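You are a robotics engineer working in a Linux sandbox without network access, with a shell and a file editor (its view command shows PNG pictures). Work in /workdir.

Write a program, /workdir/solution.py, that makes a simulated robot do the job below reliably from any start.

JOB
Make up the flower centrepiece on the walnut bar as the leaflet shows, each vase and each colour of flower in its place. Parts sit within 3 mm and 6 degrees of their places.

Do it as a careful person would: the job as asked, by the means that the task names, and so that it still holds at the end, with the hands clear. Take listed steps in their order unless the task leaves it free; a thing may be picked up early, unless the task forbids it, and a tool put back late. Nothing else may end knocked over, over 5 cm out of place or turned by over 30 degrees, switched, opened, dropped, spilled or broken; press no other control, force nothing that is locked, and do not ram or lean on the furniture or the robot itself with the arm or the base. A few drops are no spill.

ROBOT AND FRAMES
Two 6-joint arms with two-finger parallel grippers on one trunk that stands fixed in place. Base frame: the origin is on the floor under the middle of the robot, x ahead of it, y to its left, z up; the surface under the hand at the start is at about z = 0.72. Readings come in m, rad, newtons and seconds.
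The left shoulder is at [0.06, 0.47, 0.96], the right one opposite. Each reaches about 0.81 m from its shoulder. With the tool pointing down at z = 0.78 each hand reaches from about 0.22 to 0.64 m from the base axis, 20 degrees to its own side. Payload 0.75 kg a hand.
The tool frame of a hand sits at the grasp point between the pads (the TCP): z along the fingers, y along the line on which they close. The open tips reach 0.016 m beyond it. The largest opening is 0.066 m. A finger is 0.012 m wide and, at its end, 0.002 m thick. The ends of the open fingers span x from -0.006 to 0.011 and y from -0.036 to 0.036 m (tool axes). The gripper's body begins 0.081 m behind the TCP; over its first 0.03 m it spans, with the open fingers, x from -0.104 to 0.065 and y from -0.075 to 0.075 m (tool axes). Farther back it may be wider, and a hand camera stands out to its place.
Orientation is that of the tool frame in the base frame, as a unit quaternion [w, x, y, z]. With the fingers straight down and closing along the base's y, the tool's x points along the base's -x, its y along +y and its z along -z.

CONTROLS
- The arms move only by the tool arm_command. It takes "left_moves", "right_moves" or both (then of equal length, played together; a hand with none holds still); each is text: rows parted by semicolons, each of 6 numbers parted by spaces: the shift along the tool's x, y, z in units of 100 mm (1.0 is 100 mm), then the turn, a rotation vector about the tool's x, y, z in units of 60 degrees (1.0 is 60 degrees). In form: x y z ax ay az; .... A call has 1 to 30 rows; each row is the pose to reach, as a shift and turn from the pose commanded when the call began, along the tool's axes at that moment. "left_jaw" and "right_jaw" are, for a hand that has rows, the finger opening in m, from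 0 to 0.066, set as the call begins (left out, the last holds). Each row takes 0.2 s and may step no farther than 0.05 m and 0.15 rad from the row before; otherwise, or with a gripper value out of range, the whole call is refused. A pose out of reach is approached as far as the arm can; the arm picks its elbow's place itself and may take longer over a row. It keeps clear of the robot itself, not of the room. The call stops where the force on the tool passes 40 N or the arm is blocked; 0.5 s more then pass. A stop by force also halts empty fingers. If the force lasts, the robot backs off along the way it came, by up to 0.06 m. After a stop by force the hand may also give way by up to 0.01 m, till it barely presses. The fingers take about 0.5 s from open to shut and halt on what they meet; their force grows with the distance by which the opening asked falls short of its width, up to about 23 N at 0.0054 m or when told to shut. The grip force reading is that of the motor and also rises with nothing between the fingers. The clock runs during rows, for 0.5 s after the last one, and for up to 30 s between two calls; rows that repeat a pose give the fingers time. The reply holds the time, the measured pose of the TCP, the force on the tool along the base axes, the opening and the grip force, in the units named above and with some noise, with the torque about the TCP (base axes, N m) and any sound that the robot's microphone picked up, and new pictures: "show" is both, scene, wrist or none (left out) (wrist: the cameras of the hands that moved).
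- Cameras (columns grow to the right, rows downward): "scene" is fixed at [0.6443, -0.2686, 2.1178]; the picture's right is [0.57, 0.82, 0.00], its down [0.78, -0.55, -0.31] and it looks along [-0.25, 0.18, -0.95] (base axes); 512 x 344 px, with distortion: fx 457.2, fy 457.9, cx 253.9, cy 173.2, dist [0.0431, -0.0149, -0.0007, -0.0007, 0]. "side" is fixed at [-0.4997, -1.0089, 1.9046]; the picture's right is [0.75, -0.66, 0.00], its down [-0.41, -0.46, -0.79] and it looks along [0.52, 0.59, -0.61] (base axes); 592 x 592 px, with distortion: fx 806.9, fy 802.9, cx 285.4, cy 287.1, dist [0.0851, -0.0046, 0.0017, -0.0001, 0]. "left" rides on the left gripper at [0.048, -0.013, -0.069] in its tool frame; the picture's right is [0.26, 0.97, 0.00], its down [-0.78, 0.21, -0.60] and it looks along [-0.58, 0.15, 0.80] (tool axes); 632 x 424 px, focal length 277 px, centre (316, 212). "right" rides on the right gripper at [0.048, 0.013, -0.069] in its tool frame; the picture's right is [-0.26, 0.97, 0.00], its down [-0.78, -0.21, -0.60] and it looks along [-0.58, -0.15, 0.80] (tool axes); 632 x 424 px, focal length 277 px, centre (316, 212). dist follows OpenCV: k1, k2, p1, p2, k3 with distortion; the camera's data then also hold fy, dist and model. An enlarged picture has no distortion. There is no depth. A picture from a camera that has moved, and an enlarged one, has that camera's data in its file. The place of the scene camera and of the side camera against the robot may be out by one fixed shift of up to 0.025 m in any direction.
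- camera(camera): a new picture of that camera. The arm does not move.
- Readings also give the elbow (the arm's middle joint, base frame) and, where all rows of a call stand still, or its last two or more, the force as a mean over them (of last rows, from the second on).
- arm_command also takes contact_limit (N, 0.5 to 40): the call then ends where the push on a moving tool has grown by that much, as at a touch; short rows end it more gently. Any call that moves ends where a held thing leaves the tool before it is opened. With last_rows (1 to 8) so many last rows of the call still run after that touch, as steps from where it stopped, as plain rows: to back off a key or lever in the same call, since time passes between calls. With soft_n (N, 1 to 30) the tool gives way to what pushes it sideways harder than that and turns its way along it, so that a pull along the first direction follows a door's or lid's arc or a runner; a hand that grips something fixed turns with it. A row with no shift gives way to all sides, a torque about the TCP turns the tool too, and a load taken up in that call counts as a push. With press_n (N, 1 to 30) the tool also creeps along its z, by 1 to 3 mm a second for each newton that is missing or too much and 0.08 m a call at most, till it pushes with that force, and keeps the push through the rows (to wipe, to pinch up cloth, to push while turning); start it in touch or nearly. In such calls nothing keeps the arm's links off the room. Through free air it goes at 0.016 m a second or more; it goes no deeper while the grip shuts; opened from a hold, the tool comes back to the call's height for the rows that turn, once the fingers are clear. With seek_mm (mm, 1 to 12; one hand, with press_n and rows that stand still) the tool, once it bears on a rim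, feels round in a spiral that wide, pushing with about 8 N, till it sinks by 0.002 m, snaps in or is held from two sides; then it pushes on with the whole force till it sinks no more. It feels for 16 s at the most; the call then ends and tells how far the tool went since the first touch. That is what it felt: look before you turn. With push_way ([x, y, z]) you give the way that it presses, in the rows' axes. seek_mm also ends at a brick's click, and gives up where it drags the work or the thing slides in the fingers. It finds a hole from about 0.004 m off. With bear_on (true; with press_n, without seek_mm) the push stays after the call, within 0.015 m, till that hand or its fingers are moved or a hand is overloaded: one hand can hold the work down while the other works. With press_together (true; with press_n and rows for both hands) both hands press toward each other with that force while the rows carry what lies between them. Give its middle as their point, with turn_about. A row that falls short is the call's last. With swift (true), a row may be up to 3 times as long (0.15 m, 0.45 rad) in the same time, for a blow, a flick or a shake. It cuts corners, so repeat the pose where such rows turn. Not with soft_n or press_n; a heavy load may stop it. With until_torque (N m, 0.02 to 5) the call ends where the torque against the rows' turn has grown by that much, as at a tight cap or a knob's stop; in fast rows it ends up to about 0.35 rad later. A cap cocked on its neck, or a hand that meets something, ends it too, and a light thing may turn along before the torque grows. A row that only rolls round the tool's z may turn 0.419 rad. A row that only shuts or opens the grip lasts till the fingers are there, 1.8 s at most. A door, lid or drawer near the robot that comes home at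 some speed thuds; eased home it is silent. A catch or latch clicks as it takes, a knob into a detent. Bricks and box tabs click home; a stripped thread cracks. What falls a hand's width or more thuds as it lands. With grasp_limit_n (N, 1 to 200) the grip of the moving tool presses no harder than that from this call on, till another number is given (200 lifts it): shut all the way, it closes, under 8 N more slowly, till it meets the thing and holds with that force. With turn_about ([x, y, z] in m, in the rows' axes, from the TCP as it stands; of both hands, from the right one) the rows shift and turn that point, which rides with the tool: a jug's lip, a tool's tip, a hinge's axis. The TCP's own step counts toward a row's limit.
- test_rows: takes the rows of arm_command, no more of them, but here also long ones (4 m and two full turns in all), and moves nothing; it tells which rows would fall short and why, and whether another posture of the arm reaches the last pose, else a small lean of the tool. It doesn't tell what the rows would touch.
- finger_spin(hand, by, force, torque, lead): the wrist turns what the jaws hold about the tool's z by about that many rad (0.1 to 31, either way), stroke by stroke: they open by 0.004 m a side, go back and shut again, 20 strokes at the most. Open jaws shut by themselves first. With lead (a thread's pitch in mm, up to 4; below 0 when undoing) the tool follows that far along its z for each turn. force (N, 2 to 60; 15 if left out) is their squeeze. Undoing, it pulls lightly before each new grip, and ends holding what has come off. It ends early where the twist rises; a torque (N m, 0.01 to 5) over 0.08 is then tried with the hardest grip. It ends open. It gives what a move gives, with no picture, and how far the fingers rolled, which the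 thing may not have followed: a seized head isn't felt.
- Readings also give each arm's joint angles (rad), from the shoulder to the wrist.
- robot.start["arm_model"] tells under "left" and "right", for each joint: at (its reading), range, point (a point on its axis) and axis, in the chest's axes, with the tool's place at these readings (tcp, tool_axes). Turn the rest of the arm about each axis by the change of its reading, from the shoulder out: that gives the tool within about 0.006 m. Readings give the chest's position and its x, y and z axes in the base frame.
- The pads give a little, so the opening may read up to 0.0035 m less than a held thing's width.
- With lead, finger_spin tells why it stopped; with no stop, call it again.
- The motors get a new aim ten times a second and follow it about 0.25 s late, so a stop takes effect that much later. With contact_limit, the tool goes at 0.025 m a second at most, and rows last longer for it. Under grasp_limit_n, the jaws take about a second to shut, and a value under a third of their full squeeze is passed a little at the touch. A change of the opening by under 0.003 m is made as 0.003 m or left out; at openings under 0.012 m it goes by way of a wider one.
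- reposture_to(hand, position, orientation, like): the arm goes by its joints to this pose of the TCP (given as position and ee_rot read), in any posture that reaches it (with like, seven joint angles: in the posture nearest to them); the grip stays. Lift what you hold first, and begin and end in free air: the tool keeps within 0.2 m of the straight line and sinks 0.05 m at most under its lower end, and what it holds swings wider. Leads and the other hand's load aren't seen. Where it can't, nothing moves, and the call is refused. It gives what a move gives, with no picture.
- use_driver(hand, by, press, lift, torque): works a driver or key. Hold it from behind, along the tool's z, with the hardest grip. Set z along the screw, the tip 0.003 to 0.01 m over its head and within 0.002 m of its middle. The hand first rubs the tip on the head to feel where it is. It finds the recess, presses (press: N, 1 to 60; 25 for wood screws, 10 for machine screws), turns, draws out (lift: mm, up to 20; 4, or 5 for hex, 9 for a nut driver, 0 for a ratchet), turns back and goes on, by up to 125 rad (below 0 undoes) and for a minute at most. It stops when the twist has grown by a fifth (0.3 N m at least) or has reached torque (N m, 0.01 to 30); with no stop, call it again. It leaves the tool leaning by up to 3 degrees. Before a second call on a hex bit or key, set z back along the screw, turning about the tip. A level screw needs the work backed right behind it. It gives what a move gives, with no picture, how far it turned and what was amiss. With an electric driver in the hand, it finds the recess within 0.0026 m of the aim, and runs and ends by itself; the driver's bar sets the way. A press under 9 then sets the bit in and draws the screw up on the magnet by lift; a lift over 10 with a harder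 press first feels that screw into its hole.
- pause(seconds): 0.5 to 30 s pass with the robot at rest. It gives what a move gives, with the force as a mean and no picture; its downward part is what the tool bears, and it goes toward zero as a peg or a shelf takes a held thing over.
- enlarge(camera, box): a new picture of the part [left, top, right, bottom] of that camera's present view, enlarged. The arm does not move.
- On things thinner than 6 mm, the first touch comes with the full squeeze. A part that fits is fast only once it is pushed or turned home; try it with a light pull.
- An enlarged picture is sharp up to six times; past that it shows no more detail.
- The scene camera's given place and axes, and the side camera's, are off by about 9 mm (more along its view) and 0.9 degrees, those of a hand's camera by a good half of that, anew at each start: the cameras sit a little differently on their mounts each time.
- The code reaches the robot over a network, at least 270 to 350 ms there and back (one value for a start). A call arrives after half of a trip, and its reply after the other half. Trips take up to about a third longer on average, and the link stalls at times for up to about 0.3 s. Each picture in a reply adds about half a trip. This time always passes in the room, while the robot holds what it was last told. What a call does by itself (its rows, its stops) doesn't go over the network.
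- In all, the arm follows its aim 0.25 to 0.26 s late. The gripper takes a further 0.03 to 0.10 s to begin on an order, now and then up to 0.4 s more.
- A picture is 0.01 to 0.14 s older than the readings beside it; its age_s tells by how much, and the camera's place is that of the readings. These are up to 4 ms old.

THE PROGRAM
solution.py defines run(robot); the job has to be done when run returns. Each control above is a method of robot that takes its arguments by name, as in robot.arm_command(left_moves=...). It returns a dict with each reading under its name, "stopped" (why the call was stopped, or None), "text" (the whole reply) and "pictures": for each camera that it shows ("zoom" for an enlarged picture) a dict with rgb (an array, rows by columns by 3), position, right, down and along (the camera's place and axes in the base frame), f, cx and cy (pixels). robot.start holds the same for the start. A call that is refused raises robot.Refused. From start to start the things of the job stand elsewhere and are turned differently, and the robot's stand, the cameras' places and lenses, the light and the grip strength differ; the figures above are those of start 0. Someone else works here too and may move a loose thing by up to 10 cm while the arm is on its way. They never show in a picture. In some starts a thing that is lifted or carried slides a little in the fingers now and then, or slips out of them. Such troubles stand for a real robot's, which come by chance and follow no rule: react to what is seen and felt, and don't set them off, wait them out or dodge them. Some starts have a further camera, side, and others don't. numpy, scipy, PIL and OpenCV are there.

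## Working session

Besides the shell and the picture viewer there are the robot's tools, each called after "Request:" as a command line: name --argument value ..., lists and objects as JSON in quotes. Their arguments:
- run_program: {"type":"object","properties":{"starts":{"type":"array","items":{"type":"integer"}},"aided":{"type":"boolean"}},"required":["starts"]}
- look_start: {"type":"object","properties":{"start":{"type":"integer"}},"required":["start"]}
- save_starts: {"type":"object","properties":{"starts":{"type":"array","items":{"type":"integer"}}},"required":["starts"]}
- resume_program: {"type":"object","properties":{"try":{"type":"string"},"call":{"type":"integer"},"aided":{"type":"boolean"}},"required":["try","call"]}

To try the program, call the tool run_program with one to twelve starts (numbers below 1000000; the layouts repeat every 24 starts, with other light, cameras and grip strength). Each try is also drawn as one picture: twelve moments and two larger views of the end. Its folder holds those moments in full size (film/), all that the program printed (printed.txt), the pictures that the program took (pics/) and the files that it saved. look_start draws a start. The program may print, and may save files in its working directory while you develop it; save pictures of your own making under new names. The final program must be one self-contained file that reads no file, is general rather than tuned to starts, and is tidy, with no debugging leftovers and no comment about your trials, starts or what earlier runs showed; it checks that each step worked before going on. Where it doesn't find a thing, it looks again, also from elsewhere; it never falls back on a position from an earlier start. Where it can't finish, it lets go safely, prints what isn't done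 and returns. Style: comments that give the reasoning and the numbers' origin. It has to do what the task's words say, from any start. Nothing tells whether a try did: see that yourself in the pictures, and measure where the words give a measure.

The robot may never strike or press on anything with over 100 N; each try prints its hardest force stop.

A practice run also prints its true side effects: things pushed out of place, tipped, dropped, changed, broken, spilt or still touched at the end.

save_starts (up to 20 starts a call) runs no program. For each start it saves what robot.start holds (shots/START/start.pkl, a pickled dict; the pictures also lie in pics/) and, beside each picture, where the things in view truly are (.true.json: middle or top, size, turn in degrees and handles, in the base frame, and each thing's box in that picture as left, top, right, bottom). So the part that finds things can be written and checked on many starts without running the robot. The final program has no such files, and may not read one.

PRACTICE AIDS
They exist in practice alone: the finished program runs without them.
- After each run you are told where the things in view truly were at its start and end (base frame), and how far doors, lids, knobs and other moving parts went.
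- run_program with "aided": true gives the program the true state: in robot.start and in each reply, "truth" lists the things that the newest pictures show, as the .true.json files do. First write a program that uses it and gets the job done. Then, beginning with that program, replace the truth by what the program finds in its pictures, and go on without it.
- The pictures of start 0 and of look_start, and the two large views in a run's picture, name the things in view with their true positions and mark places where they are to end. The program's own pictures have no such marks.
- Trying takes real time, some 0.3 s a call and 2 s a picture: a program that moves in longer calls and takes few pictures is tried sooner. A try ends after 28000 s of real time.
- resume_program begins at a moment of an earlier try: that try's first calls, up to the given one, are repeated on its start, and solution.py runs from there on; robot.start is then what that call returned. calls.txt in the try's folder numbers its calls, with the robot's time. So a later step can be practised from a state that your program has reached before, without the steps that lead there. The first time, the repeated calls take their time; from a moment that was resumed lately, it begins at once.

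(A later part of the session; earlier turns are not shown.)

View /workdir/v/m1.png

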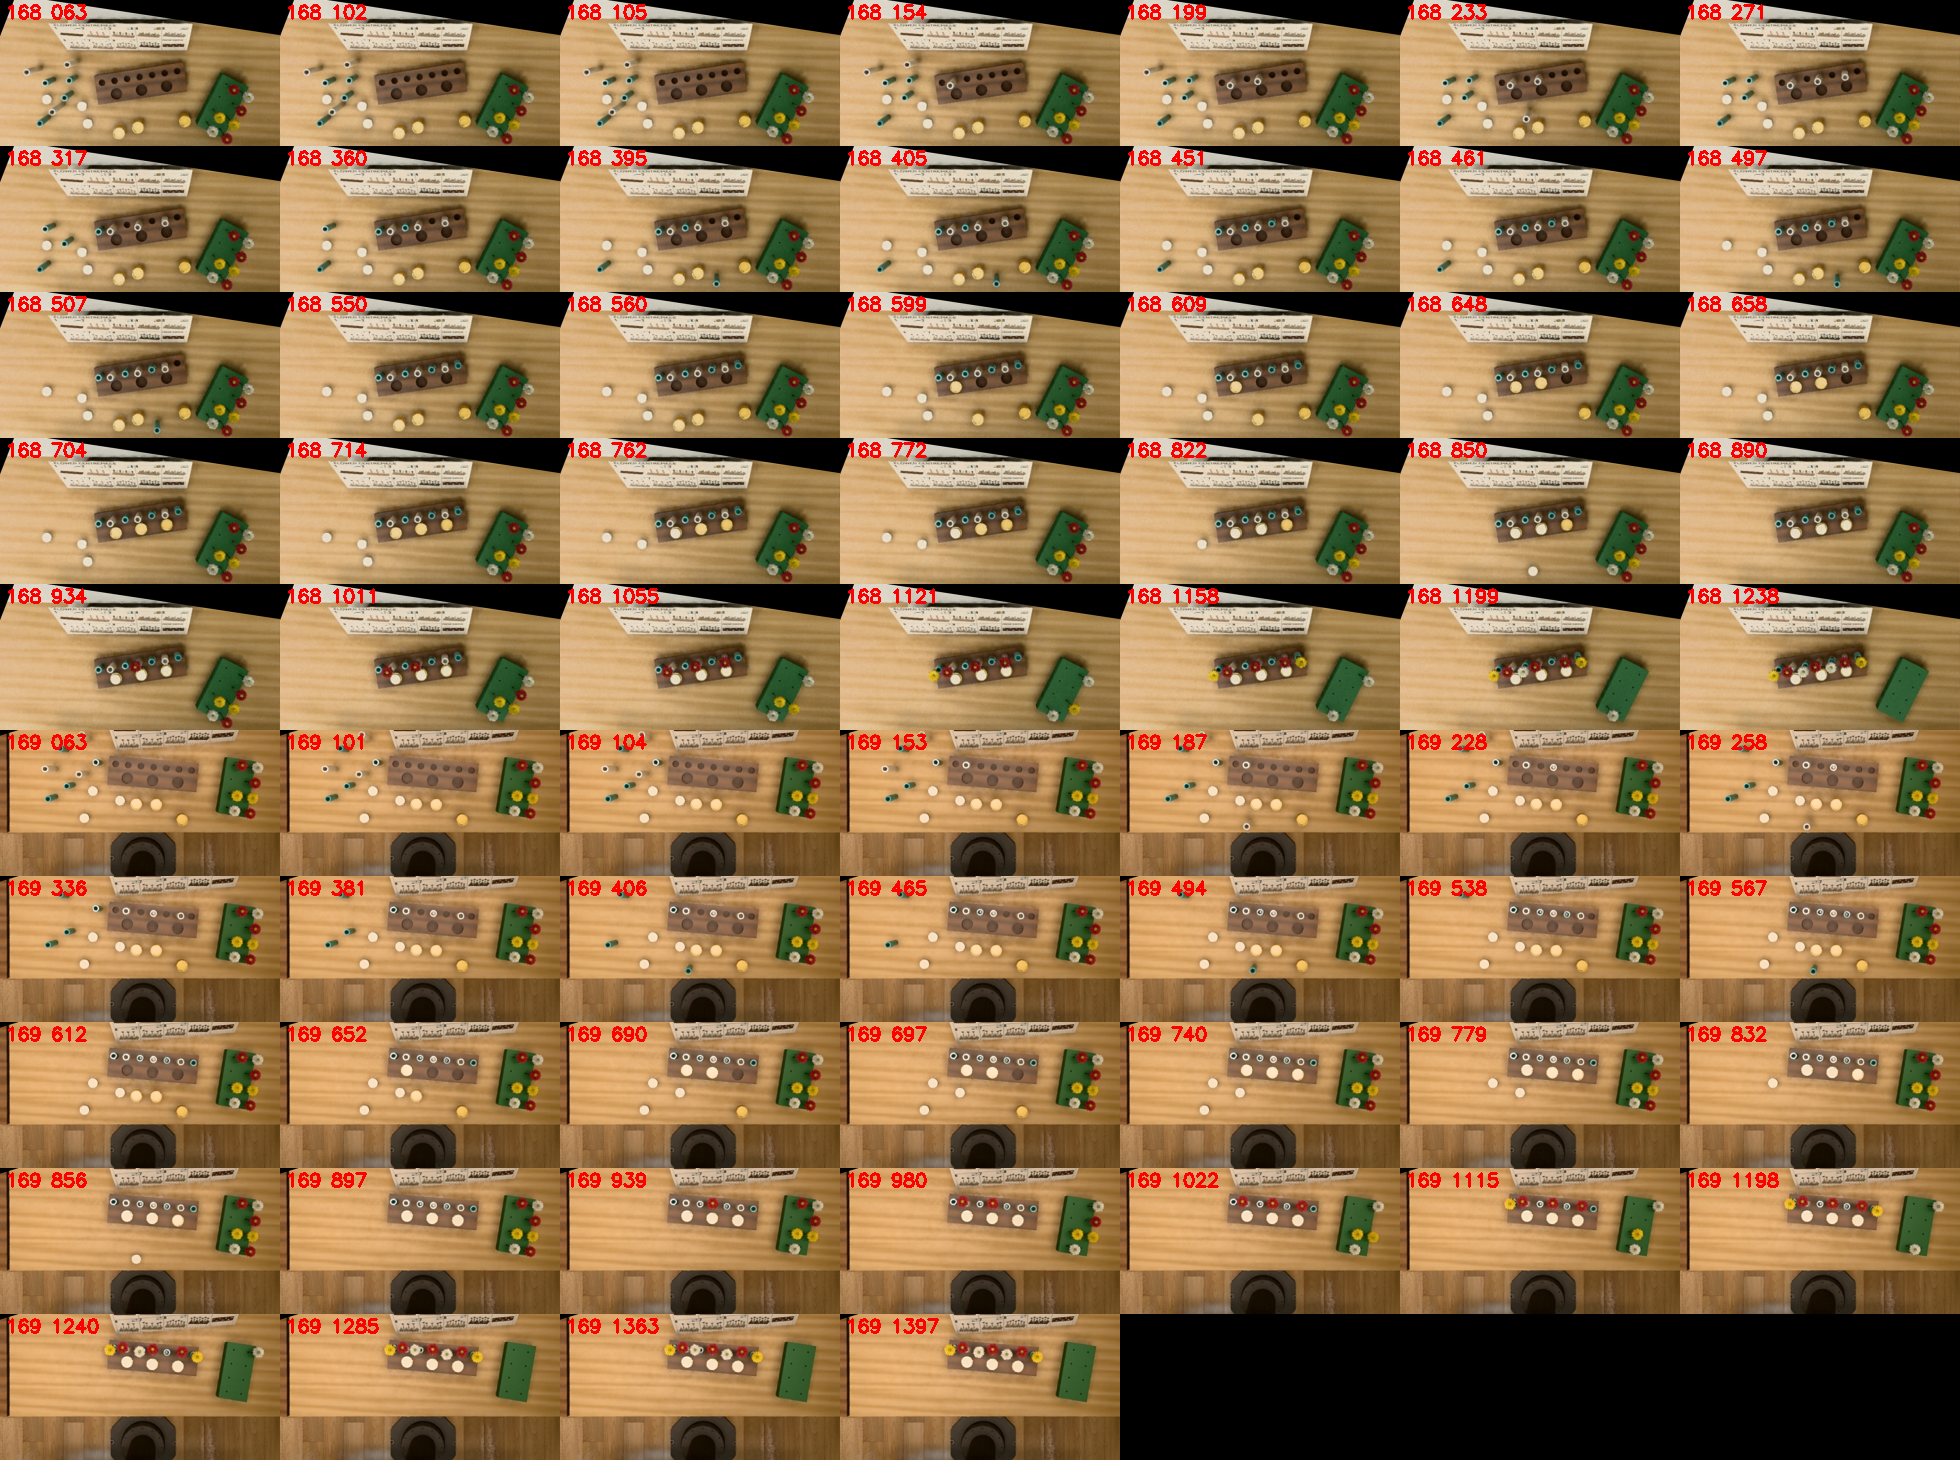

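View /workdir/v/m2.png

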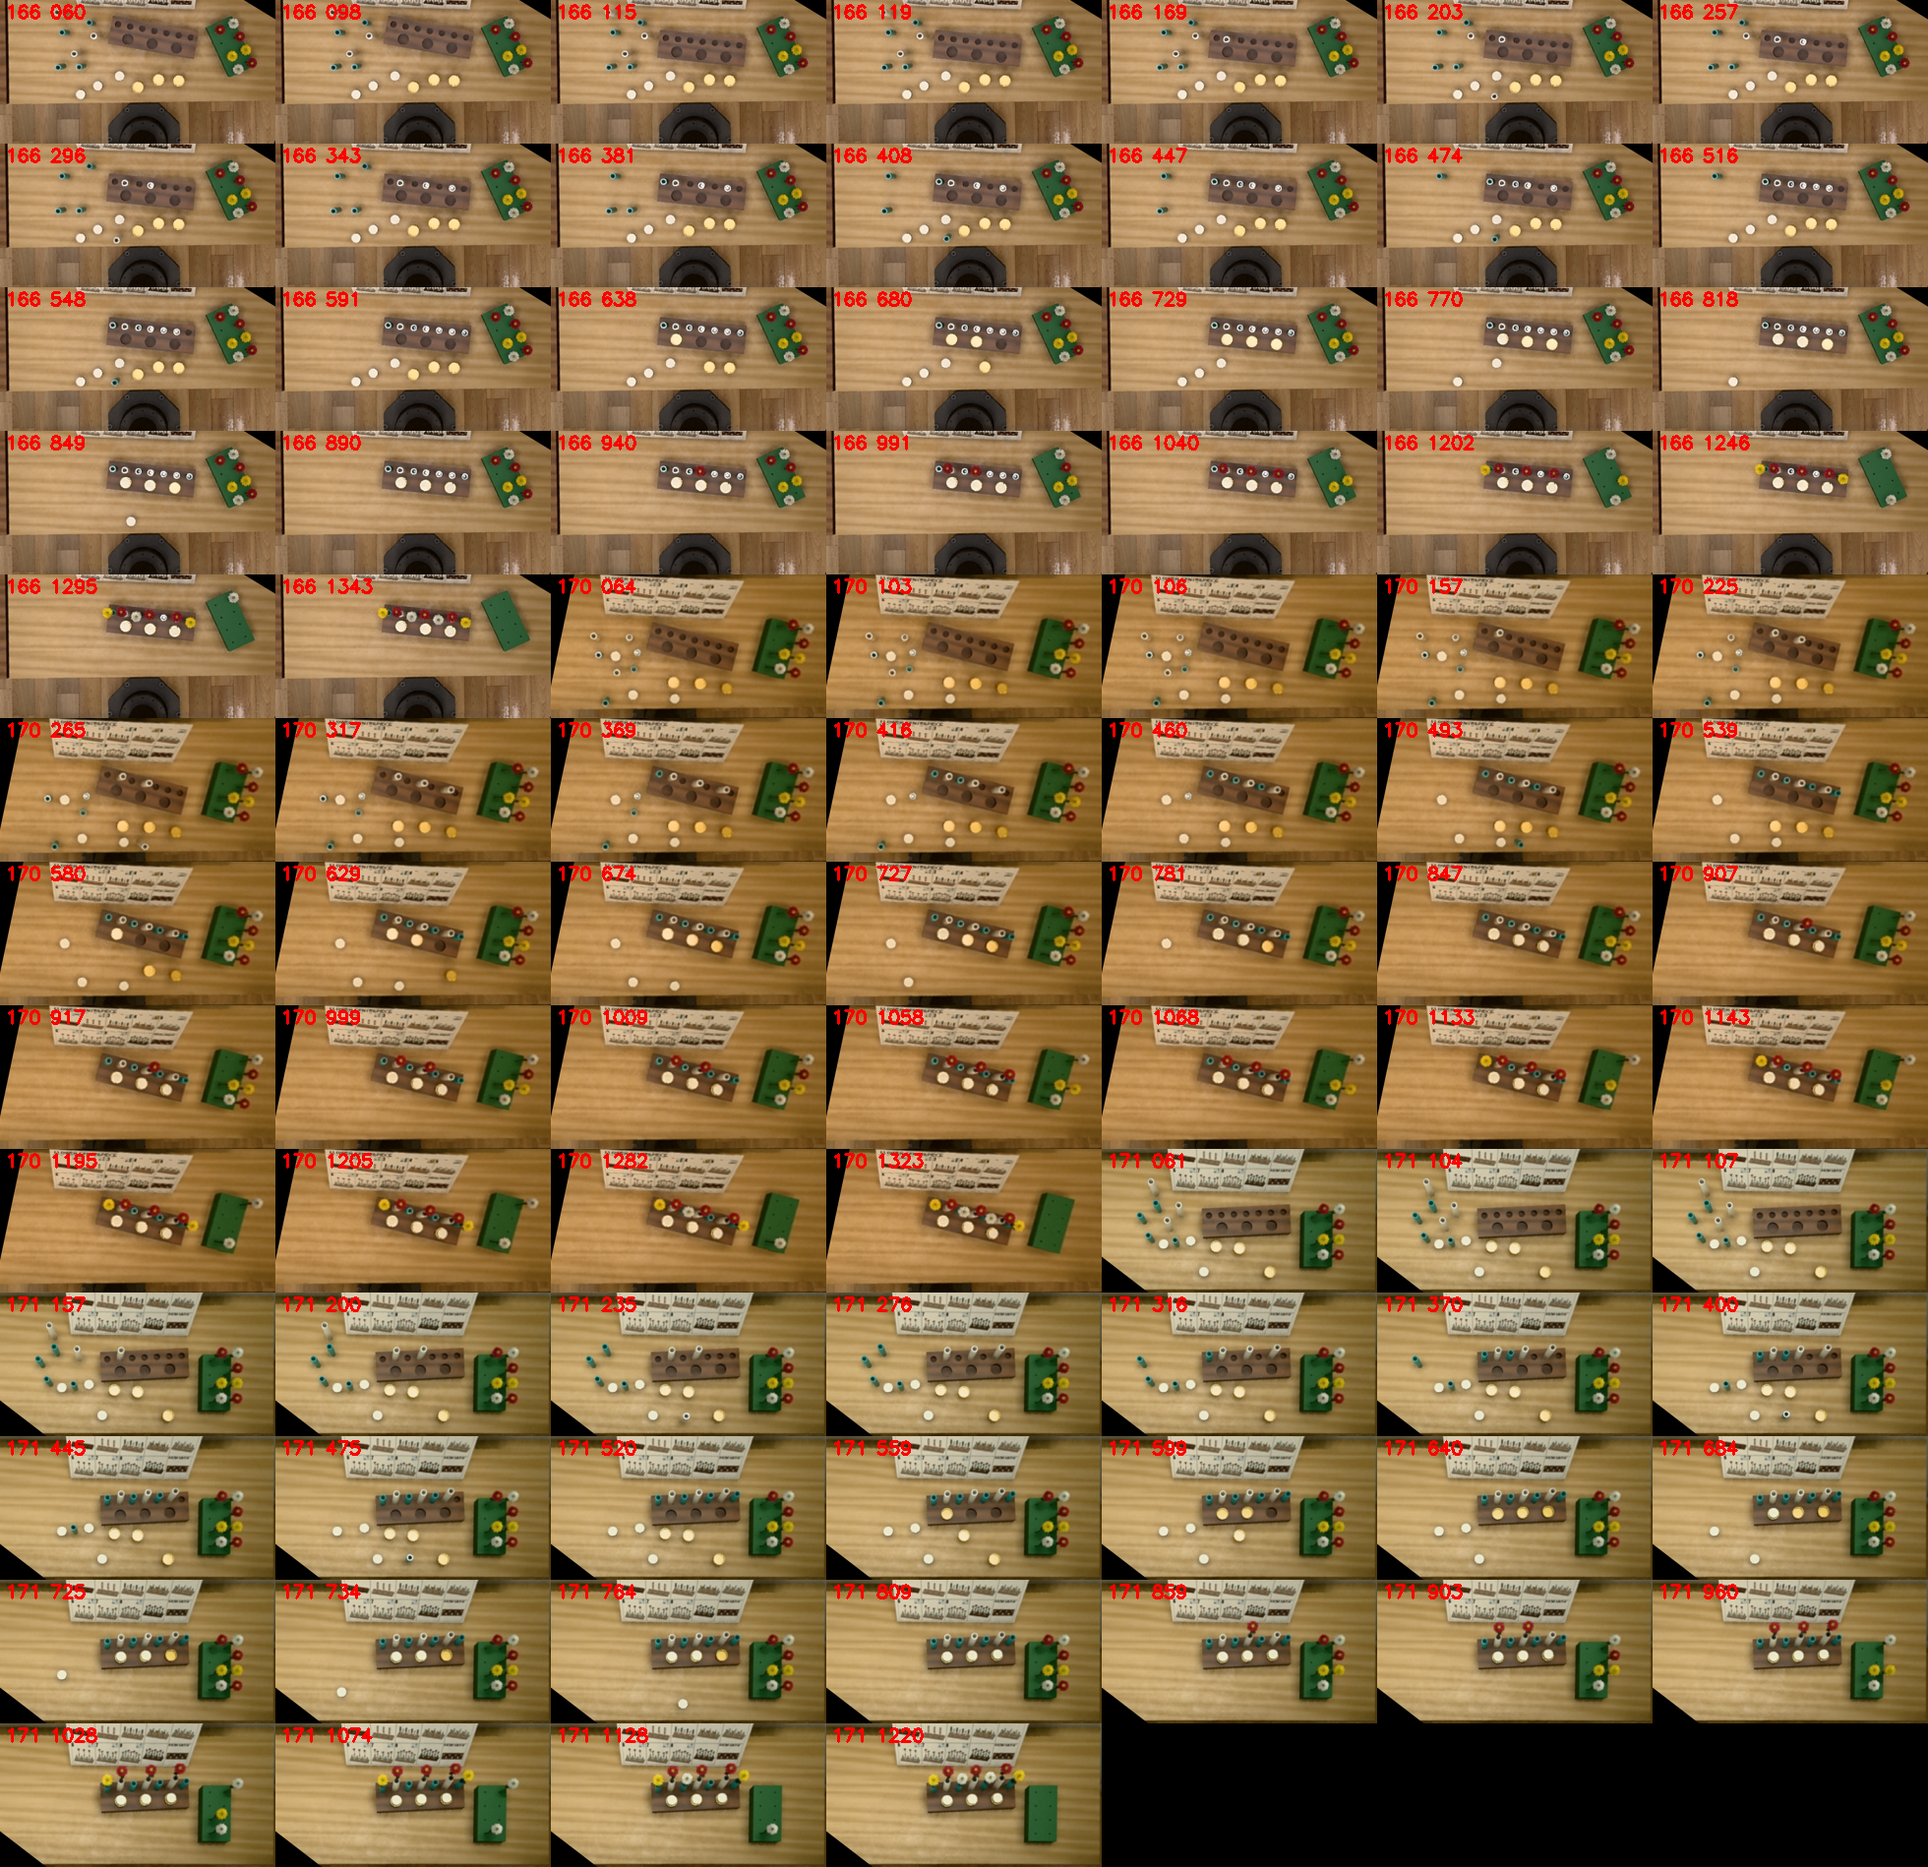

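View /workdir/v/m3.png

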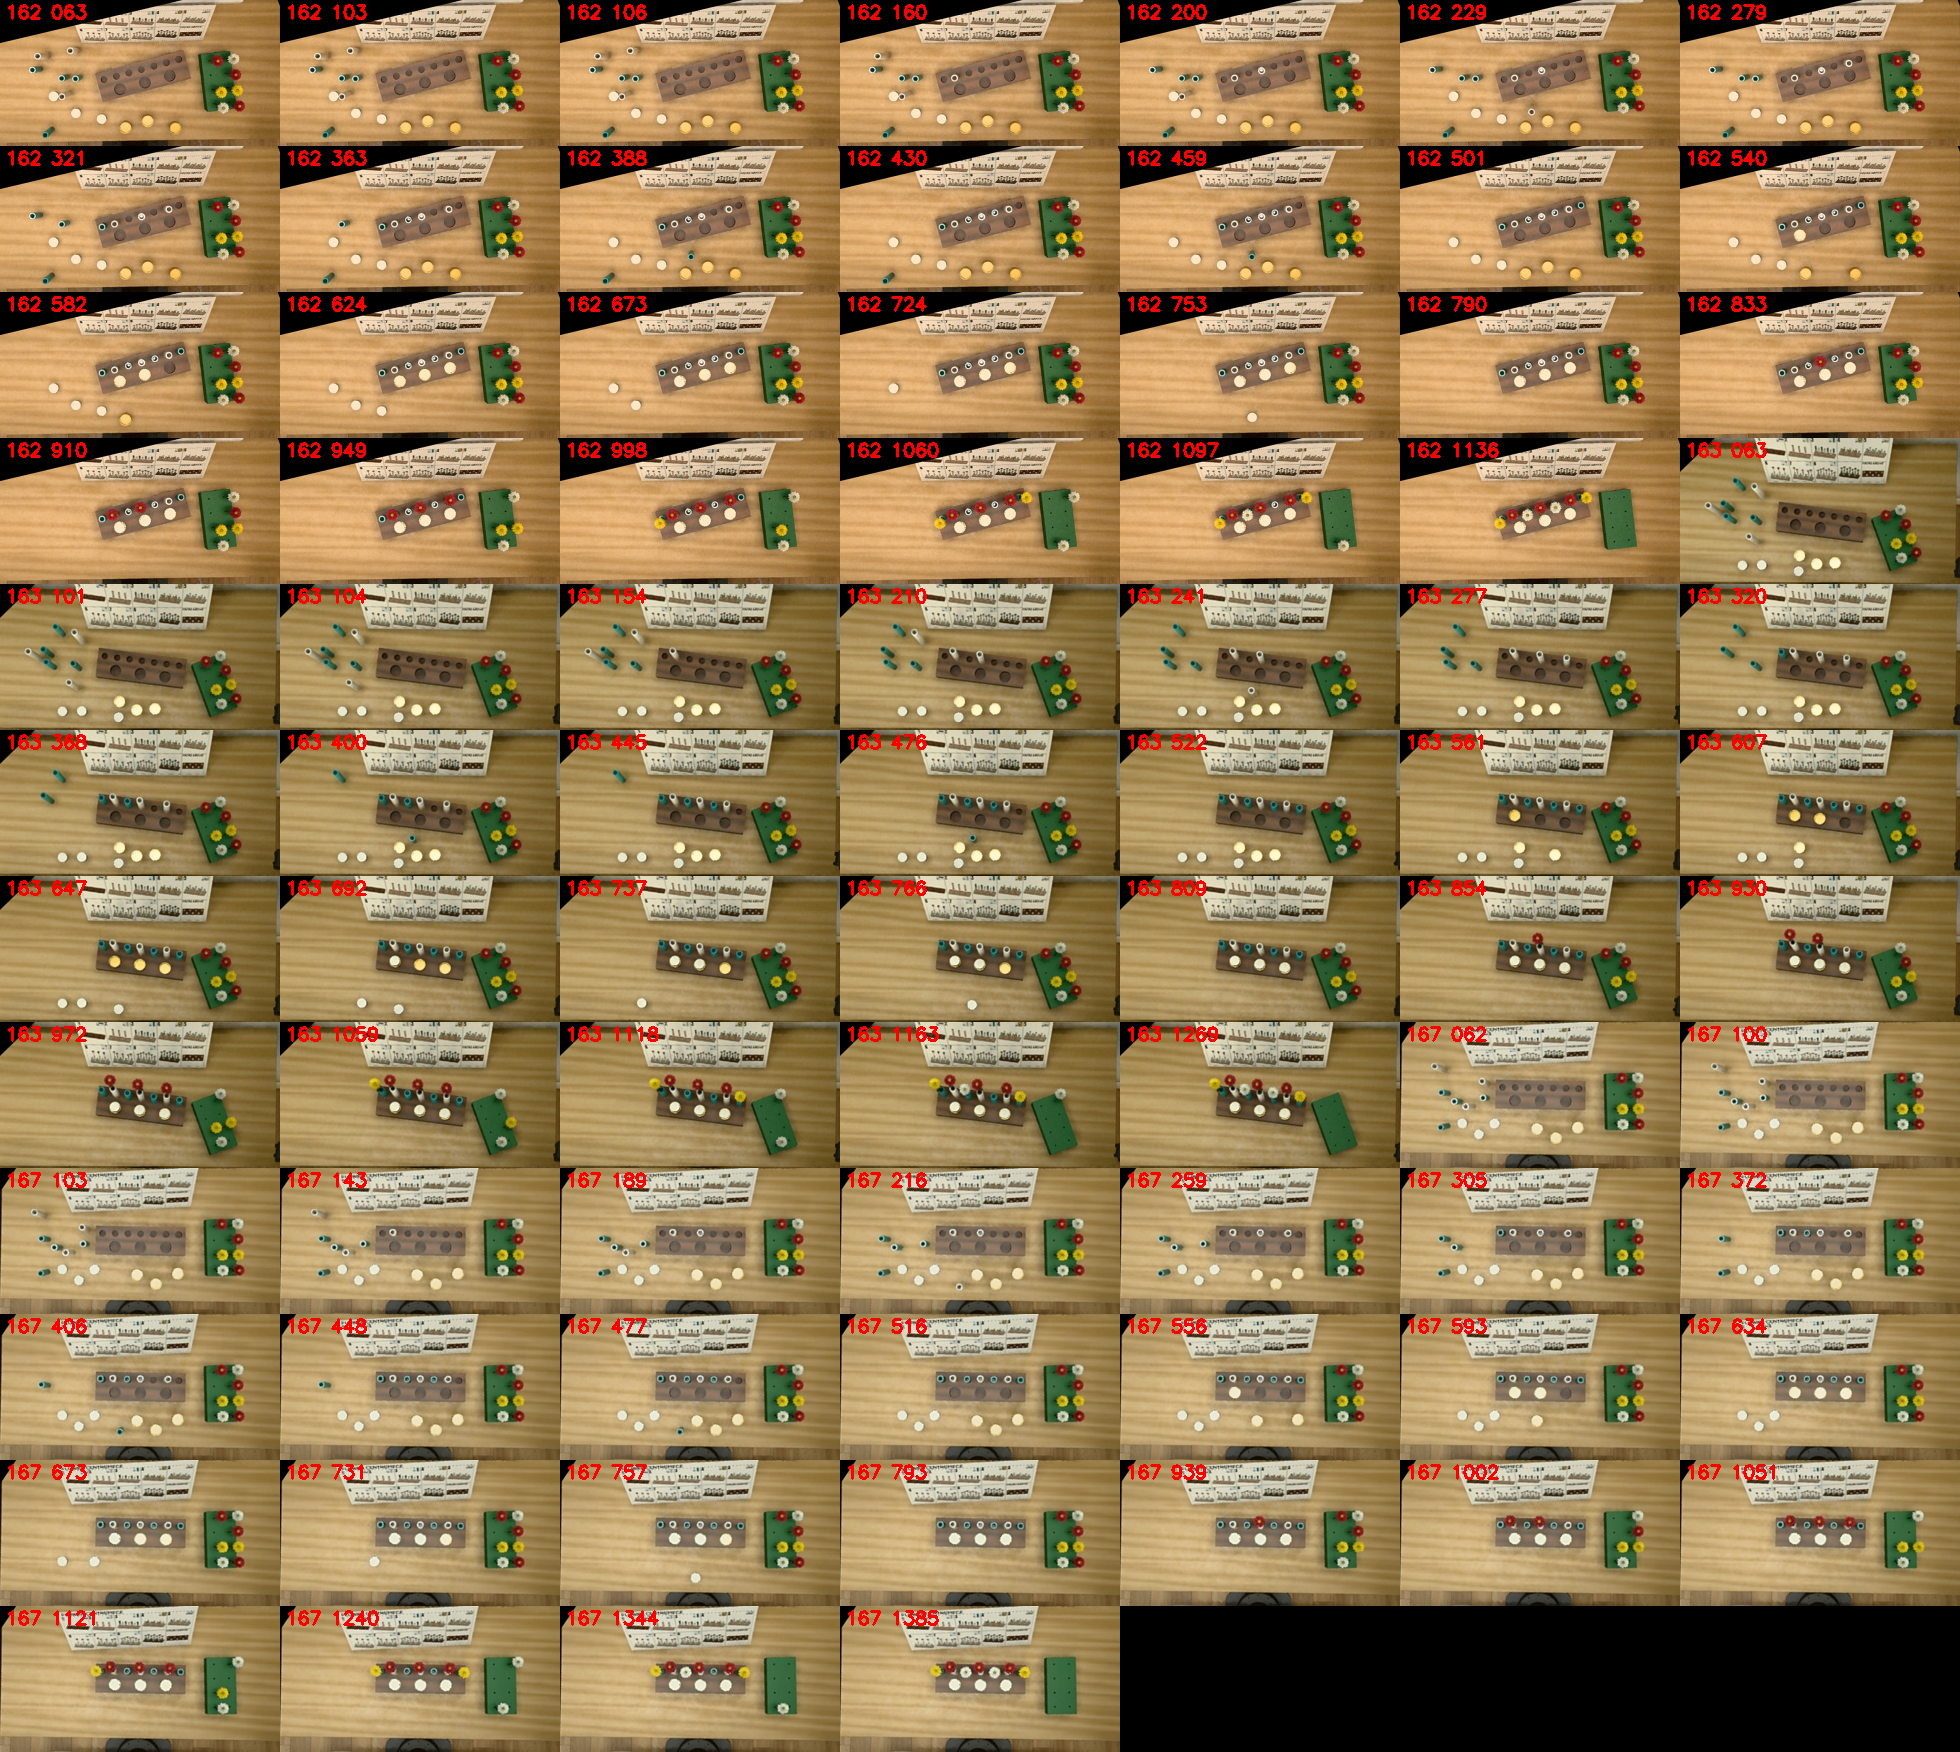

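View /workdir/v/m4.png

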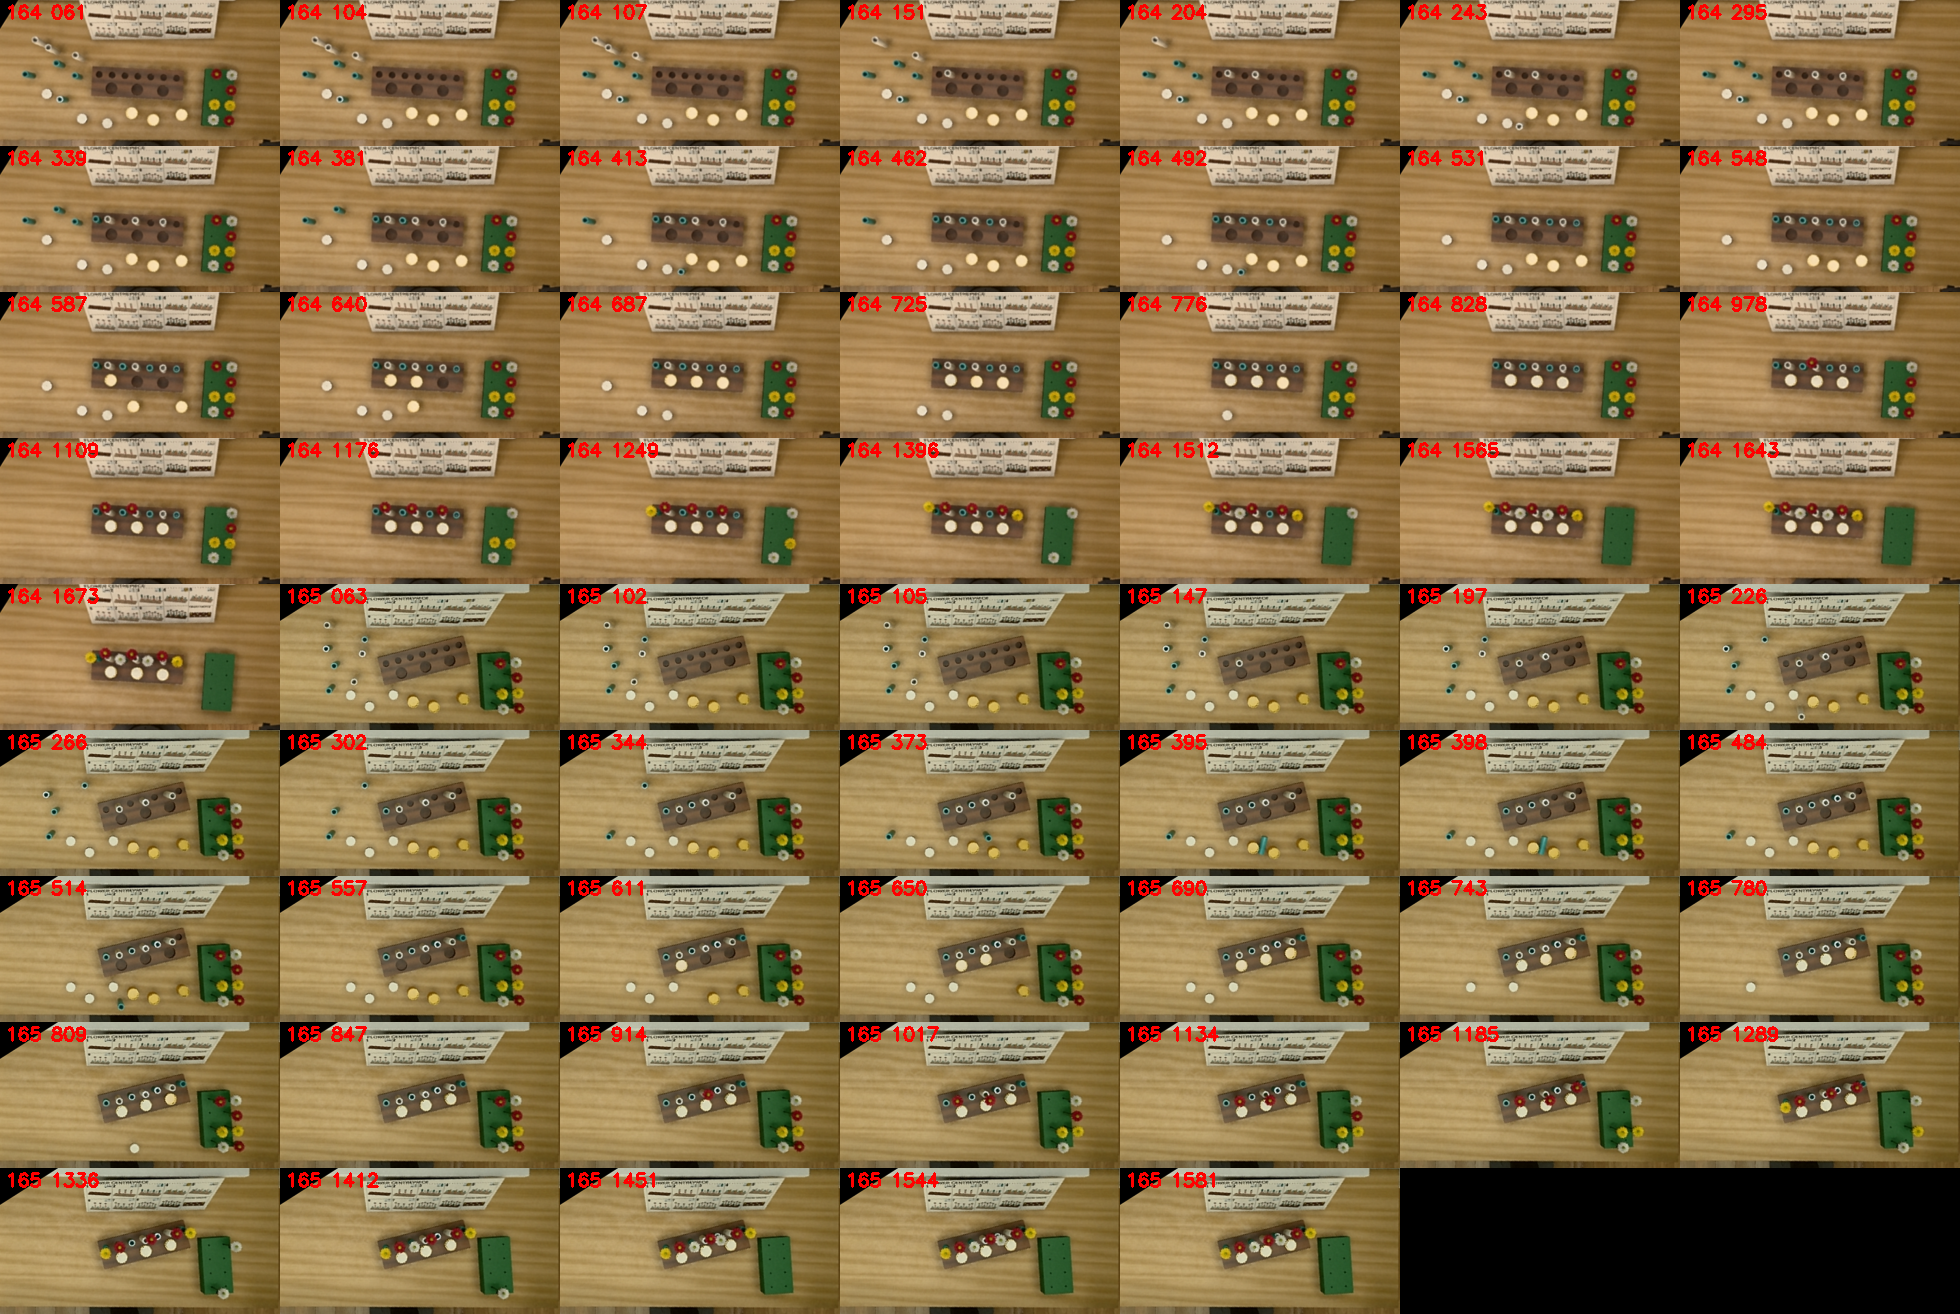

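```bash
cd /workdir; sed -n 1,16p src/k_job.py; sed -n 171,217p src/k_job.py; grep -h "TRUTH" runs/03[1235]*/notes.txt | cut -c1-120; grep -h -i "bar" runs/0[23]*/notes.txt | grep -i "NB\|draw\|pull" | cut -c1-160 | tail -30
```

```text
# ------------------------------------------------------------------------------------- the job

# The tilt in degrees at which a part is set anew.  The job allows 6, but a flower's foot creeps, so
# that its tilt grows by a twentieth in 100 s.
FRESH_TILT, LAST_TILTS = 4.4, (5.2, 5.2, 5.4, 5.4, 5.6, 5.6, 6.0)
# Beyond this distance from the shoulder, few grips can still reach a socket.
EASY_REACH, MOST_PULL = 0.71, 0.042
MOST_SETBACKS = 12  # at one step
NAMES = {"tall": "tall vase", "short": "short vase", "cup": "candle cup", "flower": "{} flower"}
Option = collections.namedtuple("Option", "merit grasp heading lean")
# With a spot, the part is first stood down there or, with the giver's heading too, handed over there.
Plan = collections.namedtuple("Plan", "merit part taking leaving spot heading", defaults=[0.0] + [None] * 5)


    def draw_bar_near(self):
        """If the far sockets are at the end of the arms' reach, pull the bar nearer by the wall
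        before its middle cup socket, but by well under the 0.05 that things may be moved."""
        bar, way = self.bar, -self.bar.axes[:, 1]
        far = max(min(norm((bar.socket(index) - arm.shoulder)[:2]) for arm in self.arms) for index in range(7))
        pull = min((far - EASY_REACH) / 0.8, MOST_PULL - norm(bar.top - self.bar_at_first))
        front = bar.top + grid(np.linspace(-1, 1, 40), [-1], [-1]) * BAR_HALF @ bar.axes.T
        while pull > 0 and nearest(self.things(bar), front + pull * way).min() < 0.018:
            pull -= 0.002
        if pull < 0.015:
            return
        ways = []
        for arm, pitch in itertools.product(self.arms, np.radians([20, 30, 40, 50])):
            axes = tool_axes(bar.place[2] + np.pi * (arm.out < 0), pitch)
            tips = bar.top + 0.0547 * way - 0.009 * UP + 0.007 * unit(axes[:, 2] * [1, 1, 0])
            tcp = tips - axes @ [FINGER_MIDDLE, 0, FINGER_TIP]
            q = np.array([arm.solve(tcp + shift, axes) for shift in (0, 0.03 * UP, pull * way / 2, pull * way)])
            if clearance(arm, q, 0.03, self.things(bar)).min() > 0.003:
                ways.append((min(arm.room(q).min(), 0.2) - 0.3 * pitch, arm, tcp, axes))
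        _, arm, tcp, axes = max(ways, key=lambda w: w[0], default=(0, None, None, None))
        if arm is None or arm.room(arm.solve(tcp, axes)) < 0:
            return
        self.travel(arm, arm.solve(tcp + 0.03 * UP, axes), jaw=0.03)
        self.align([arm.look()], MIDDLE_CUP, None)
        tcp = tcp + self.bar.top - bar.top
        arm.glide(tcp, axes, 0.005)
        arm.home_in(tcp, axes, 0.0015)
        arm.set_jaw(0)
        note("NB pull", arm.side, pull, arm.width, (1000 * (arm.pose()[0] - tcp)).round(1))  #DBG
        # The soft arm lags behind its aim, but with a long lead the bar would stick and then jump.
        # The hand lifts a little, and twists against the turn that the waist's giving way brings.
        for lead in (0, 0.007, 0.013) * (0.007 < arm.width < 0.018):
            miss = tcp + pull * way - arm.pose()[0]
            note("pulling", (1000 * miss).round(1), arm.width)  #DBG
            if miss @ way > 0.004:
                aside = np.clip(miss @ bar.axes[:, 0], -lead, lead) * bar.axes[:, 0]
                twisted = turn(2, -0.1 * arm.out) @ axes
                arm.glide(tcp + (pull + lead) * way + aside + 0.005 * UP, twisted, 0.003, free=False)
        arm.follow([arm.q], free=False)
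        arm.set_jaw(0.03)
        self.set_bar(self.bar.moved(np.r_[(arm.pose()[0] - tcp)[:2], 0]))
        arm.glide(arm.pose()[0] + 0.03 * UP, axes)
        self.survey()
        note("NB pulled", (1000 * (self.bar.place - bar.place)).round(1))  #DBG
        if norm(self.bar.top - bar.top) < pull - 0.012:
            raise Setback("the bar has not come along")

[1230 2714s] TRUTH 16 ch0:6/3 ch1:3/3 ch2:6/2 ch3:5/3 ch4:5/4 ch5:5/3 ch6:3/3
[1348 3057s] TRUTH 16 ch0:6/3 ch1:6/3 ch2:5/4 ch3:4/3 ch4:6/4 ch5:3/3 ch6:6/4
[1369 3082s] TRUTH 16 ch0:5/3 ch1:4/4 ch2:6/3 ch3:4/2 ch4:5/2 ch5:5/3 ch6:5/4
[1208 2929s] TRUTH 16 ch0:5/3 ch1:6/4 ch2:5/4 ch3:4/2 ch4:5/3 ch5:4/3 ch6:5/3
[1308 3164s] TRUTH 16 ch0:6/3 ch1:5/3 ch2:5/4 ch3:4/2 ch4:4/3 ch5:5/4 ch6:4/3
[1291 2933s] TRUTH 16 ch0:6/5 ch1:4/2 ch2:5/3 ch3:4/2 ch4:4/2 ch5:6/2 ch6:4/3
[1493 3395s] TRUTH 16 ch0:5/3 ch1:6/4 ch2:5/3 ch3:4/3 ch4:6/4 ch5:3/2 ch6:6/3
[1481 3272s] TRUTH 16 ch0:4/3 ch1:5/3 ch2:5/3 ch3:4/3 ch4:5/4 ch5:4/3 ch6:6/2
[1313 2973s] TRUTH 16 ch0:5/4 ch1:5/4 ch2:4/3 ch3:5/2 ch4:4/2 ch5:4/3 ch6:5/3
[1322 3138s] TRUTH 16 ch0:4/3 ch1:4/3 ch2:6/3 ch3:4/2 ch4:4/2 ch5:4/4 ch6:5/3
[1184 2633s] TRUTH 16 ch0:5/4 ch1:4/3 ch2:4/4 ch3:4/3 ch4:5/4 ch5:5/4 ch6:4/4
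[1342 3052s] TRUTH 16 ch0:5/4 ch1:4/3 ch2:6/3 ch3:5/4 ch4:5/3 ch5:3/3 ch6:5/2
[1243 2749s] TRUTH 16 ch0:5/3 ch1:5/4 ch2:5/2 ch3:4/3 ch4:5/3 ch5:4/4 ch6:7/3
[1556 4069s] TRUTH 16 ch0:7/9 ch1:6/8 ch3:6/8 ch5:5/2 ch6:168/4 ch6:5/5 ch9:132/81 sh1:26/0
[1195 2765s] TRUTH 16 ch0:4/3 ch1:5/3 ch2:4/4 ch3:5/3 ch4:5/4 ch5:3/3 ch6:5/4
[1278 2915s] TRUTH 16 ch0:6/3 ch1:5/3 ch2:4/2 ch3:4/3 ch4:5/4 ch5:5/3 ch6:5/3
[1207 2827s] TRUTH 16 ch0:5/3 ch1:4/3 ch2:6/3 ch3:4/2 ch4:5/3 ch5:4/2 ch6:5/2
[1280 2900s] TRUTH 16 ch0:5/3 ch1:4/3 ch2:5/3 ch3:4/4 ch4:6/3 ch5:4/3 ch6:6/3
[1252 3015s] TRUTH 16 ch0:5/4 ch1:5/2 ch2:5/4 ch3:5/4 ch4:5/2 ch5:3/2 ch6:5/3
[1402 3234s] TRUTH 16 ch0:5/4 ch1:5/3 ch2:4/3 ch3:4/3 ch4:5/2 ch5:5/3 ch6:6/4
[1185 2740s] TRUTH 16 ch0:6/3 ch1:4/3 ch2:5/4 ch3:4/2 ch4:4/3 ch5:5/3 ch6:4/4
[1218 2905s] TRUTH 16 ch0:5/4 ch1:4/3 ch2:5/3 ch3:5/3 ch4:5/2 ch5:6/3 ch6:4/3
[1290 3071s] TRUTH 16 ch0:7/4 ch1:4/3 ch2:5/3 ch3:5/3 ch4:5/3 ch5:6/4 ch6:5/3
[1544 3396s] TRUTH 16 ch0:6/3 ch1:5/5 ch2:5/3 ch3:5/3 ch4:6/4 ch5:4/3 ch6:6/4
[1344 2906s] TRUTH 16 ch0:6/3 ch1:3/4 ch2:5/4 ch3:5/3 ch4:4/3 ch5:6/4 ch6:3/2
[1157 2716s] TRUTH 16 ch0:7/4 ch1:5/4 ch2:5/4 ch3:4/3 ch4:5/2 ch5:5/2 ch6:4/4
[1303 3000s] TRUTH 16 ch0:6/4 ch1:4/2 ch2:5/4 ch3:4/4 ch4:5/5 ch5:5/3 ch6:4/3
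[1494 3294s] TRUTH 16 ch0:5/3 ch1:5/2 ch2:5/3 ch3:5/4 ch4:5/4 ch5:5/3 ch6:5/3
[1760 4220s] TRUTH 16 ch0:5/2 ch1:4/3 ch2:5/4 ch3:5/3 ch4:5/3 ch5:5/3 ch6:5/4
[1607 3684s] TRUTH 16 ch0:5/3 ch1:4/3 ch2:6/3 ch3:5/3 ch4:5/4 ch5:4/3 ch6:4/4
[1130 2709s] TRUTH 16 ch0:6/3 ch1:4/2 ch2:5/3 ch3:4/2 ch4:6/4 ch5:4/2 ch6:6/4
[1284 2961s] TRUTH 16 ch0:5/3 ch1:5/3 ch2:5/4 ch3:4/3 ch4:5/3 ch5:5/2 ch6:5/3
[1277 3024s] TRUTH 16 ch0:5/3 ch1:4/3 ch2:4/2 ch3:4/2 ch4:5/3 ch5:4/3 ch6:5/4
[1232 2803s] TRUTH 16 ch0:6/3 ch1:4/4 ch2:5/2 ch3:4/2 ch4:5/3 ch5:4/3 ch6:5/3
[1079 2324s] NB bar moved 69 136 [-0.4 -0.5  4.6]
[1082 2324s] NB bar moved 69 136 [-0.4 -0.5  7.6]
[1085 2324s] NB bar moved 78 136 [ 0.  -0.6  2.3]
[1088 2324s] NB bar moved 74 136 [-0.3 -0.6  5.1]
[1091 2324s] NB bar moved 72 136 [-0.1 -0.6  4.1]
[1094 2324s] NB bar moved 70 136 [-0.4 -0.5  3.8]
[1097 2324s] NB bar moved 71 136 [-0.4 -0.5  5.5]
[1100 2324s] NB bar moved 66 136 [-0.4 -0.6  6.1]
[1103 2324s] NB bar moved 67 136 [-0.5 -0.5  6.7]
[861 2645s] NB bar moved 87 161 [-1.2  0.4 11.3]
[864 2645s] NB bar moved 92 161 [-1.1  0.4 10.7]
[867 2645s] NB bar moved 89 161 [-1.2  0.4 11.1]
[870 2645s] NB bar moved 87 161 [-1.2  0.4 11. ]
[873 2645s] NB bar moved 90 161 [-1.2  0.4 10.9]
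[876 2645s] NB bar moved 89 161 [-1.2  0.5 11.2]
[879 2645s] NB bar moved 89 161 [-1.2  0.5 11.1]
[882 2645s] NB bar moved 90 161 [-1.1  0.4 10.8]
[885 2645s] NB bar moved 89 161 [-1.2  0.5 11.1]
[888 2645s] NB bar moved 90 161 [-1.2  0.4 10.9]
[891 2645s] NB bar moved 88 161 [-1.2  0.5 11.3]
[894 2645s] NB bar moved 91 161 [-1.2  0.4 10.9]
[897 2645s] NB bar moved 89 161 [-1.1  0.4 10.8]
[358 878s] NB bar moved 456 514 [-3.3 -1.1 13.6]
```

```bash
cd /workdir && grep "NB pull\|pulling" runs/0[23]*/notes.txt | cut -c6-150; sed -n 60,72p src/k_job.py; grep -n "bar_at_first" src/*.py
```

```text
026_start22/notes.txt:[81 223s] NB pull right 0.0420 0.0101 [0.8 1.4 1.2]
026_start22/notes.txt:[81 223s] pulling [-42.    7.   -1.2] [0. 0. 0.] 0.0101
026_start22/notes.txt:[82 226s] pulling [-17.4  12.2  -1.5] [-33.6   5.6  -1. ] 0.0101
026_start22/notes.txt:[83 230s] pulling [-11.9  10.9  -1.5] [-47.5  15.3  -2.2] 0.0101
026_start22/notes.txt:[84 233s] pulling [-7.7  8.5 -1.7] [-57.   24.1  -3.4] 0.0101
026_start22/notes.txt:[85 237s] pulling [-7.3  8.1 -1.6] [-63.1  30.9  -4.8] 0.0101
026_start22/notes.txt:[86 242s] pulling [-7.2  7.8 -1.5] [-68.9  37.3  -6.1] 0.0103
026_start22/notes.txt:[87 248s] pulling [-6.9  7.7 -1.4] [-74.7  43.6  -7.2] 0.0103
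026_start22/notes.txt:[88 253s] pulling [  9.6 -17.9  -1.4] [-80.2  49.8  -8.3] 0.0101
026_start22/notes.txt:[97 265s] NB pulled [-52.3  21.4 -59.7]
026_start46/notes.txt:[83 227s] NB pull right 0.0420 0.0101 [ 0.1  0.4 -0.2]
026_start46/notes.txt:[83 227s] pulling [-41.3   8.    0.2] [0. 0. 0.] 0.0101
026_start46/notes.txt:[84 231s] pulling [-16.6  12.7  -0.2] [-33.    6.4   0.1] 0.0101
026_start46/notes.txt:[85 234s] pulling [-9.9 11.1 -0.4] [-46.3  16.5  -0.1] 0.0101
026_start46/notes.txt:[86 238s] pulling [-0.2  1.  -0.5] [-54.2  25.4  -0.4] 0.0101
026_start46/notes.txt:[95 249s] NB pulled [-41.4   4.6 -45.3]
027_start70/notes.txt:[84 222s] NB pull right 0.0420 0.0103 [ 0.7  0.3 -0.9]
027_start70/notes.txt:[84 222s] pulling [-41.8   8.    0.9] 0.0103
027_start70/notes.txt:[85 226s] pulling [-8.8 13.5  0.2] 0.0103
027_start70/notes.txt:[86 229s] pulling [-0.2  2.3 -0.3] 0.0103
027_start70/notes.txt:[94 241s] NB pulled [-41.2  10.6  73.5]
031_start94/notes.txt:[83 232s] NB pull right 0.0420 0.0101 [0.  0.6 1.4]
031_start94/notes.txt:[83 232s] pulling [-41.2   7.8  -1.4] 0.0101
031_start94/notes.txt:[84 236s] pulling [-8.4 12.6 -1.8] 0.0103
031_start94/notes.txt:[85 239s] pulling [-1.2  3.5 -2.3] 0.0103
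031_start94/notes.txt:[93 250s] NB pulled [-39.7   7.8  63.5]
033_start118/notes.txt:[82 235s] NB pull right 0.0420 0.0101 [ 0.8  1.3 -0.1]
033_start118/notes.txt:[82 235s] pulling [-41.9   7.    0.1] 0.0101
033_start118/notes.txt:[83 239s] pulling [-6.5 12.4 -0.6] 0.0101
033_start118/notes.txt:[84 242s] pulling [ 0.   3.2 -0.8] 0.0101
033_start118/notes.txt:[92 254s] NB pulled [-42.4   9.7  71. ]
035_start142/notes.txt:[86 237s] NB pull right 0.0420 0.0102 [-0.2 -0.5 -0.7]
035_start142/notes.txt:[86 237s] pulling [-40.9   8.8   0.7] 0.0102
035_start142/notes.txt:[87 242s] pulling [-10.3  13.5   0.4] 0.0102
035_start142/notes.txt:[88 245s] pulling [-5.4  7.7  0.1] 0.0102
035_start142/notes.txt:[98 259s] NB pulled [-39.2   5.   54.8]
            bearing = bearing_of(self.bar.top - arm.shoulder)
            for aside, slope in ((-1.4, 0.8), (-0.9, 0.35), (0, 0.35), (0.9, 0.35), (1.4, 0.8)):
                view = self.watch(arm, sockets, bearing + aside * arm.out, slope)
                calibration.add(view, self.hidden_from(view, self.bar))
            self.park(arm)
        self.bar = calibration.settle()
        self.bar_at_first = self.bar.top
        self.camera.calibrate(self.bar)
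        # The table's edges are not known, but it surely lies between the things that stand on it.
        corners = [self.bar.top + self.bar.axes @ (BAR_HALF * [x, y, 0]) for x in (-1, 1) for y in (-1, 1)]
        feet = [part.foot + part.radius * out for part in self.parts for out in ring(8)]
        self.table = cv2.convexHull(np.array(corners + feet, np.float32)[:, :2].copy())

src/k_job.py:28:        self.trying, self.bar_at_first = None, None
src/k_job.py:66:        self.bar_at_first = self.bar.top
src/k_job.py:176:        pull = min((far - EASY_REACH) / 0.8, MOST_PULL - norm(bar.top - self.bar_at_first))
```

```bash
cd /workdir && cmp solution.py final_040.py
cat > ex/tilt_reader.py <<'E'
def run(robot):
    T = robot.camera(camera='scene')['truth']
    print(' '.join('%s:%.1f' % (t['name'][:2], t['tilt']) for t in T))
E
cp ex/tilt_reader.py solution.py
```

```text
(no output)
```

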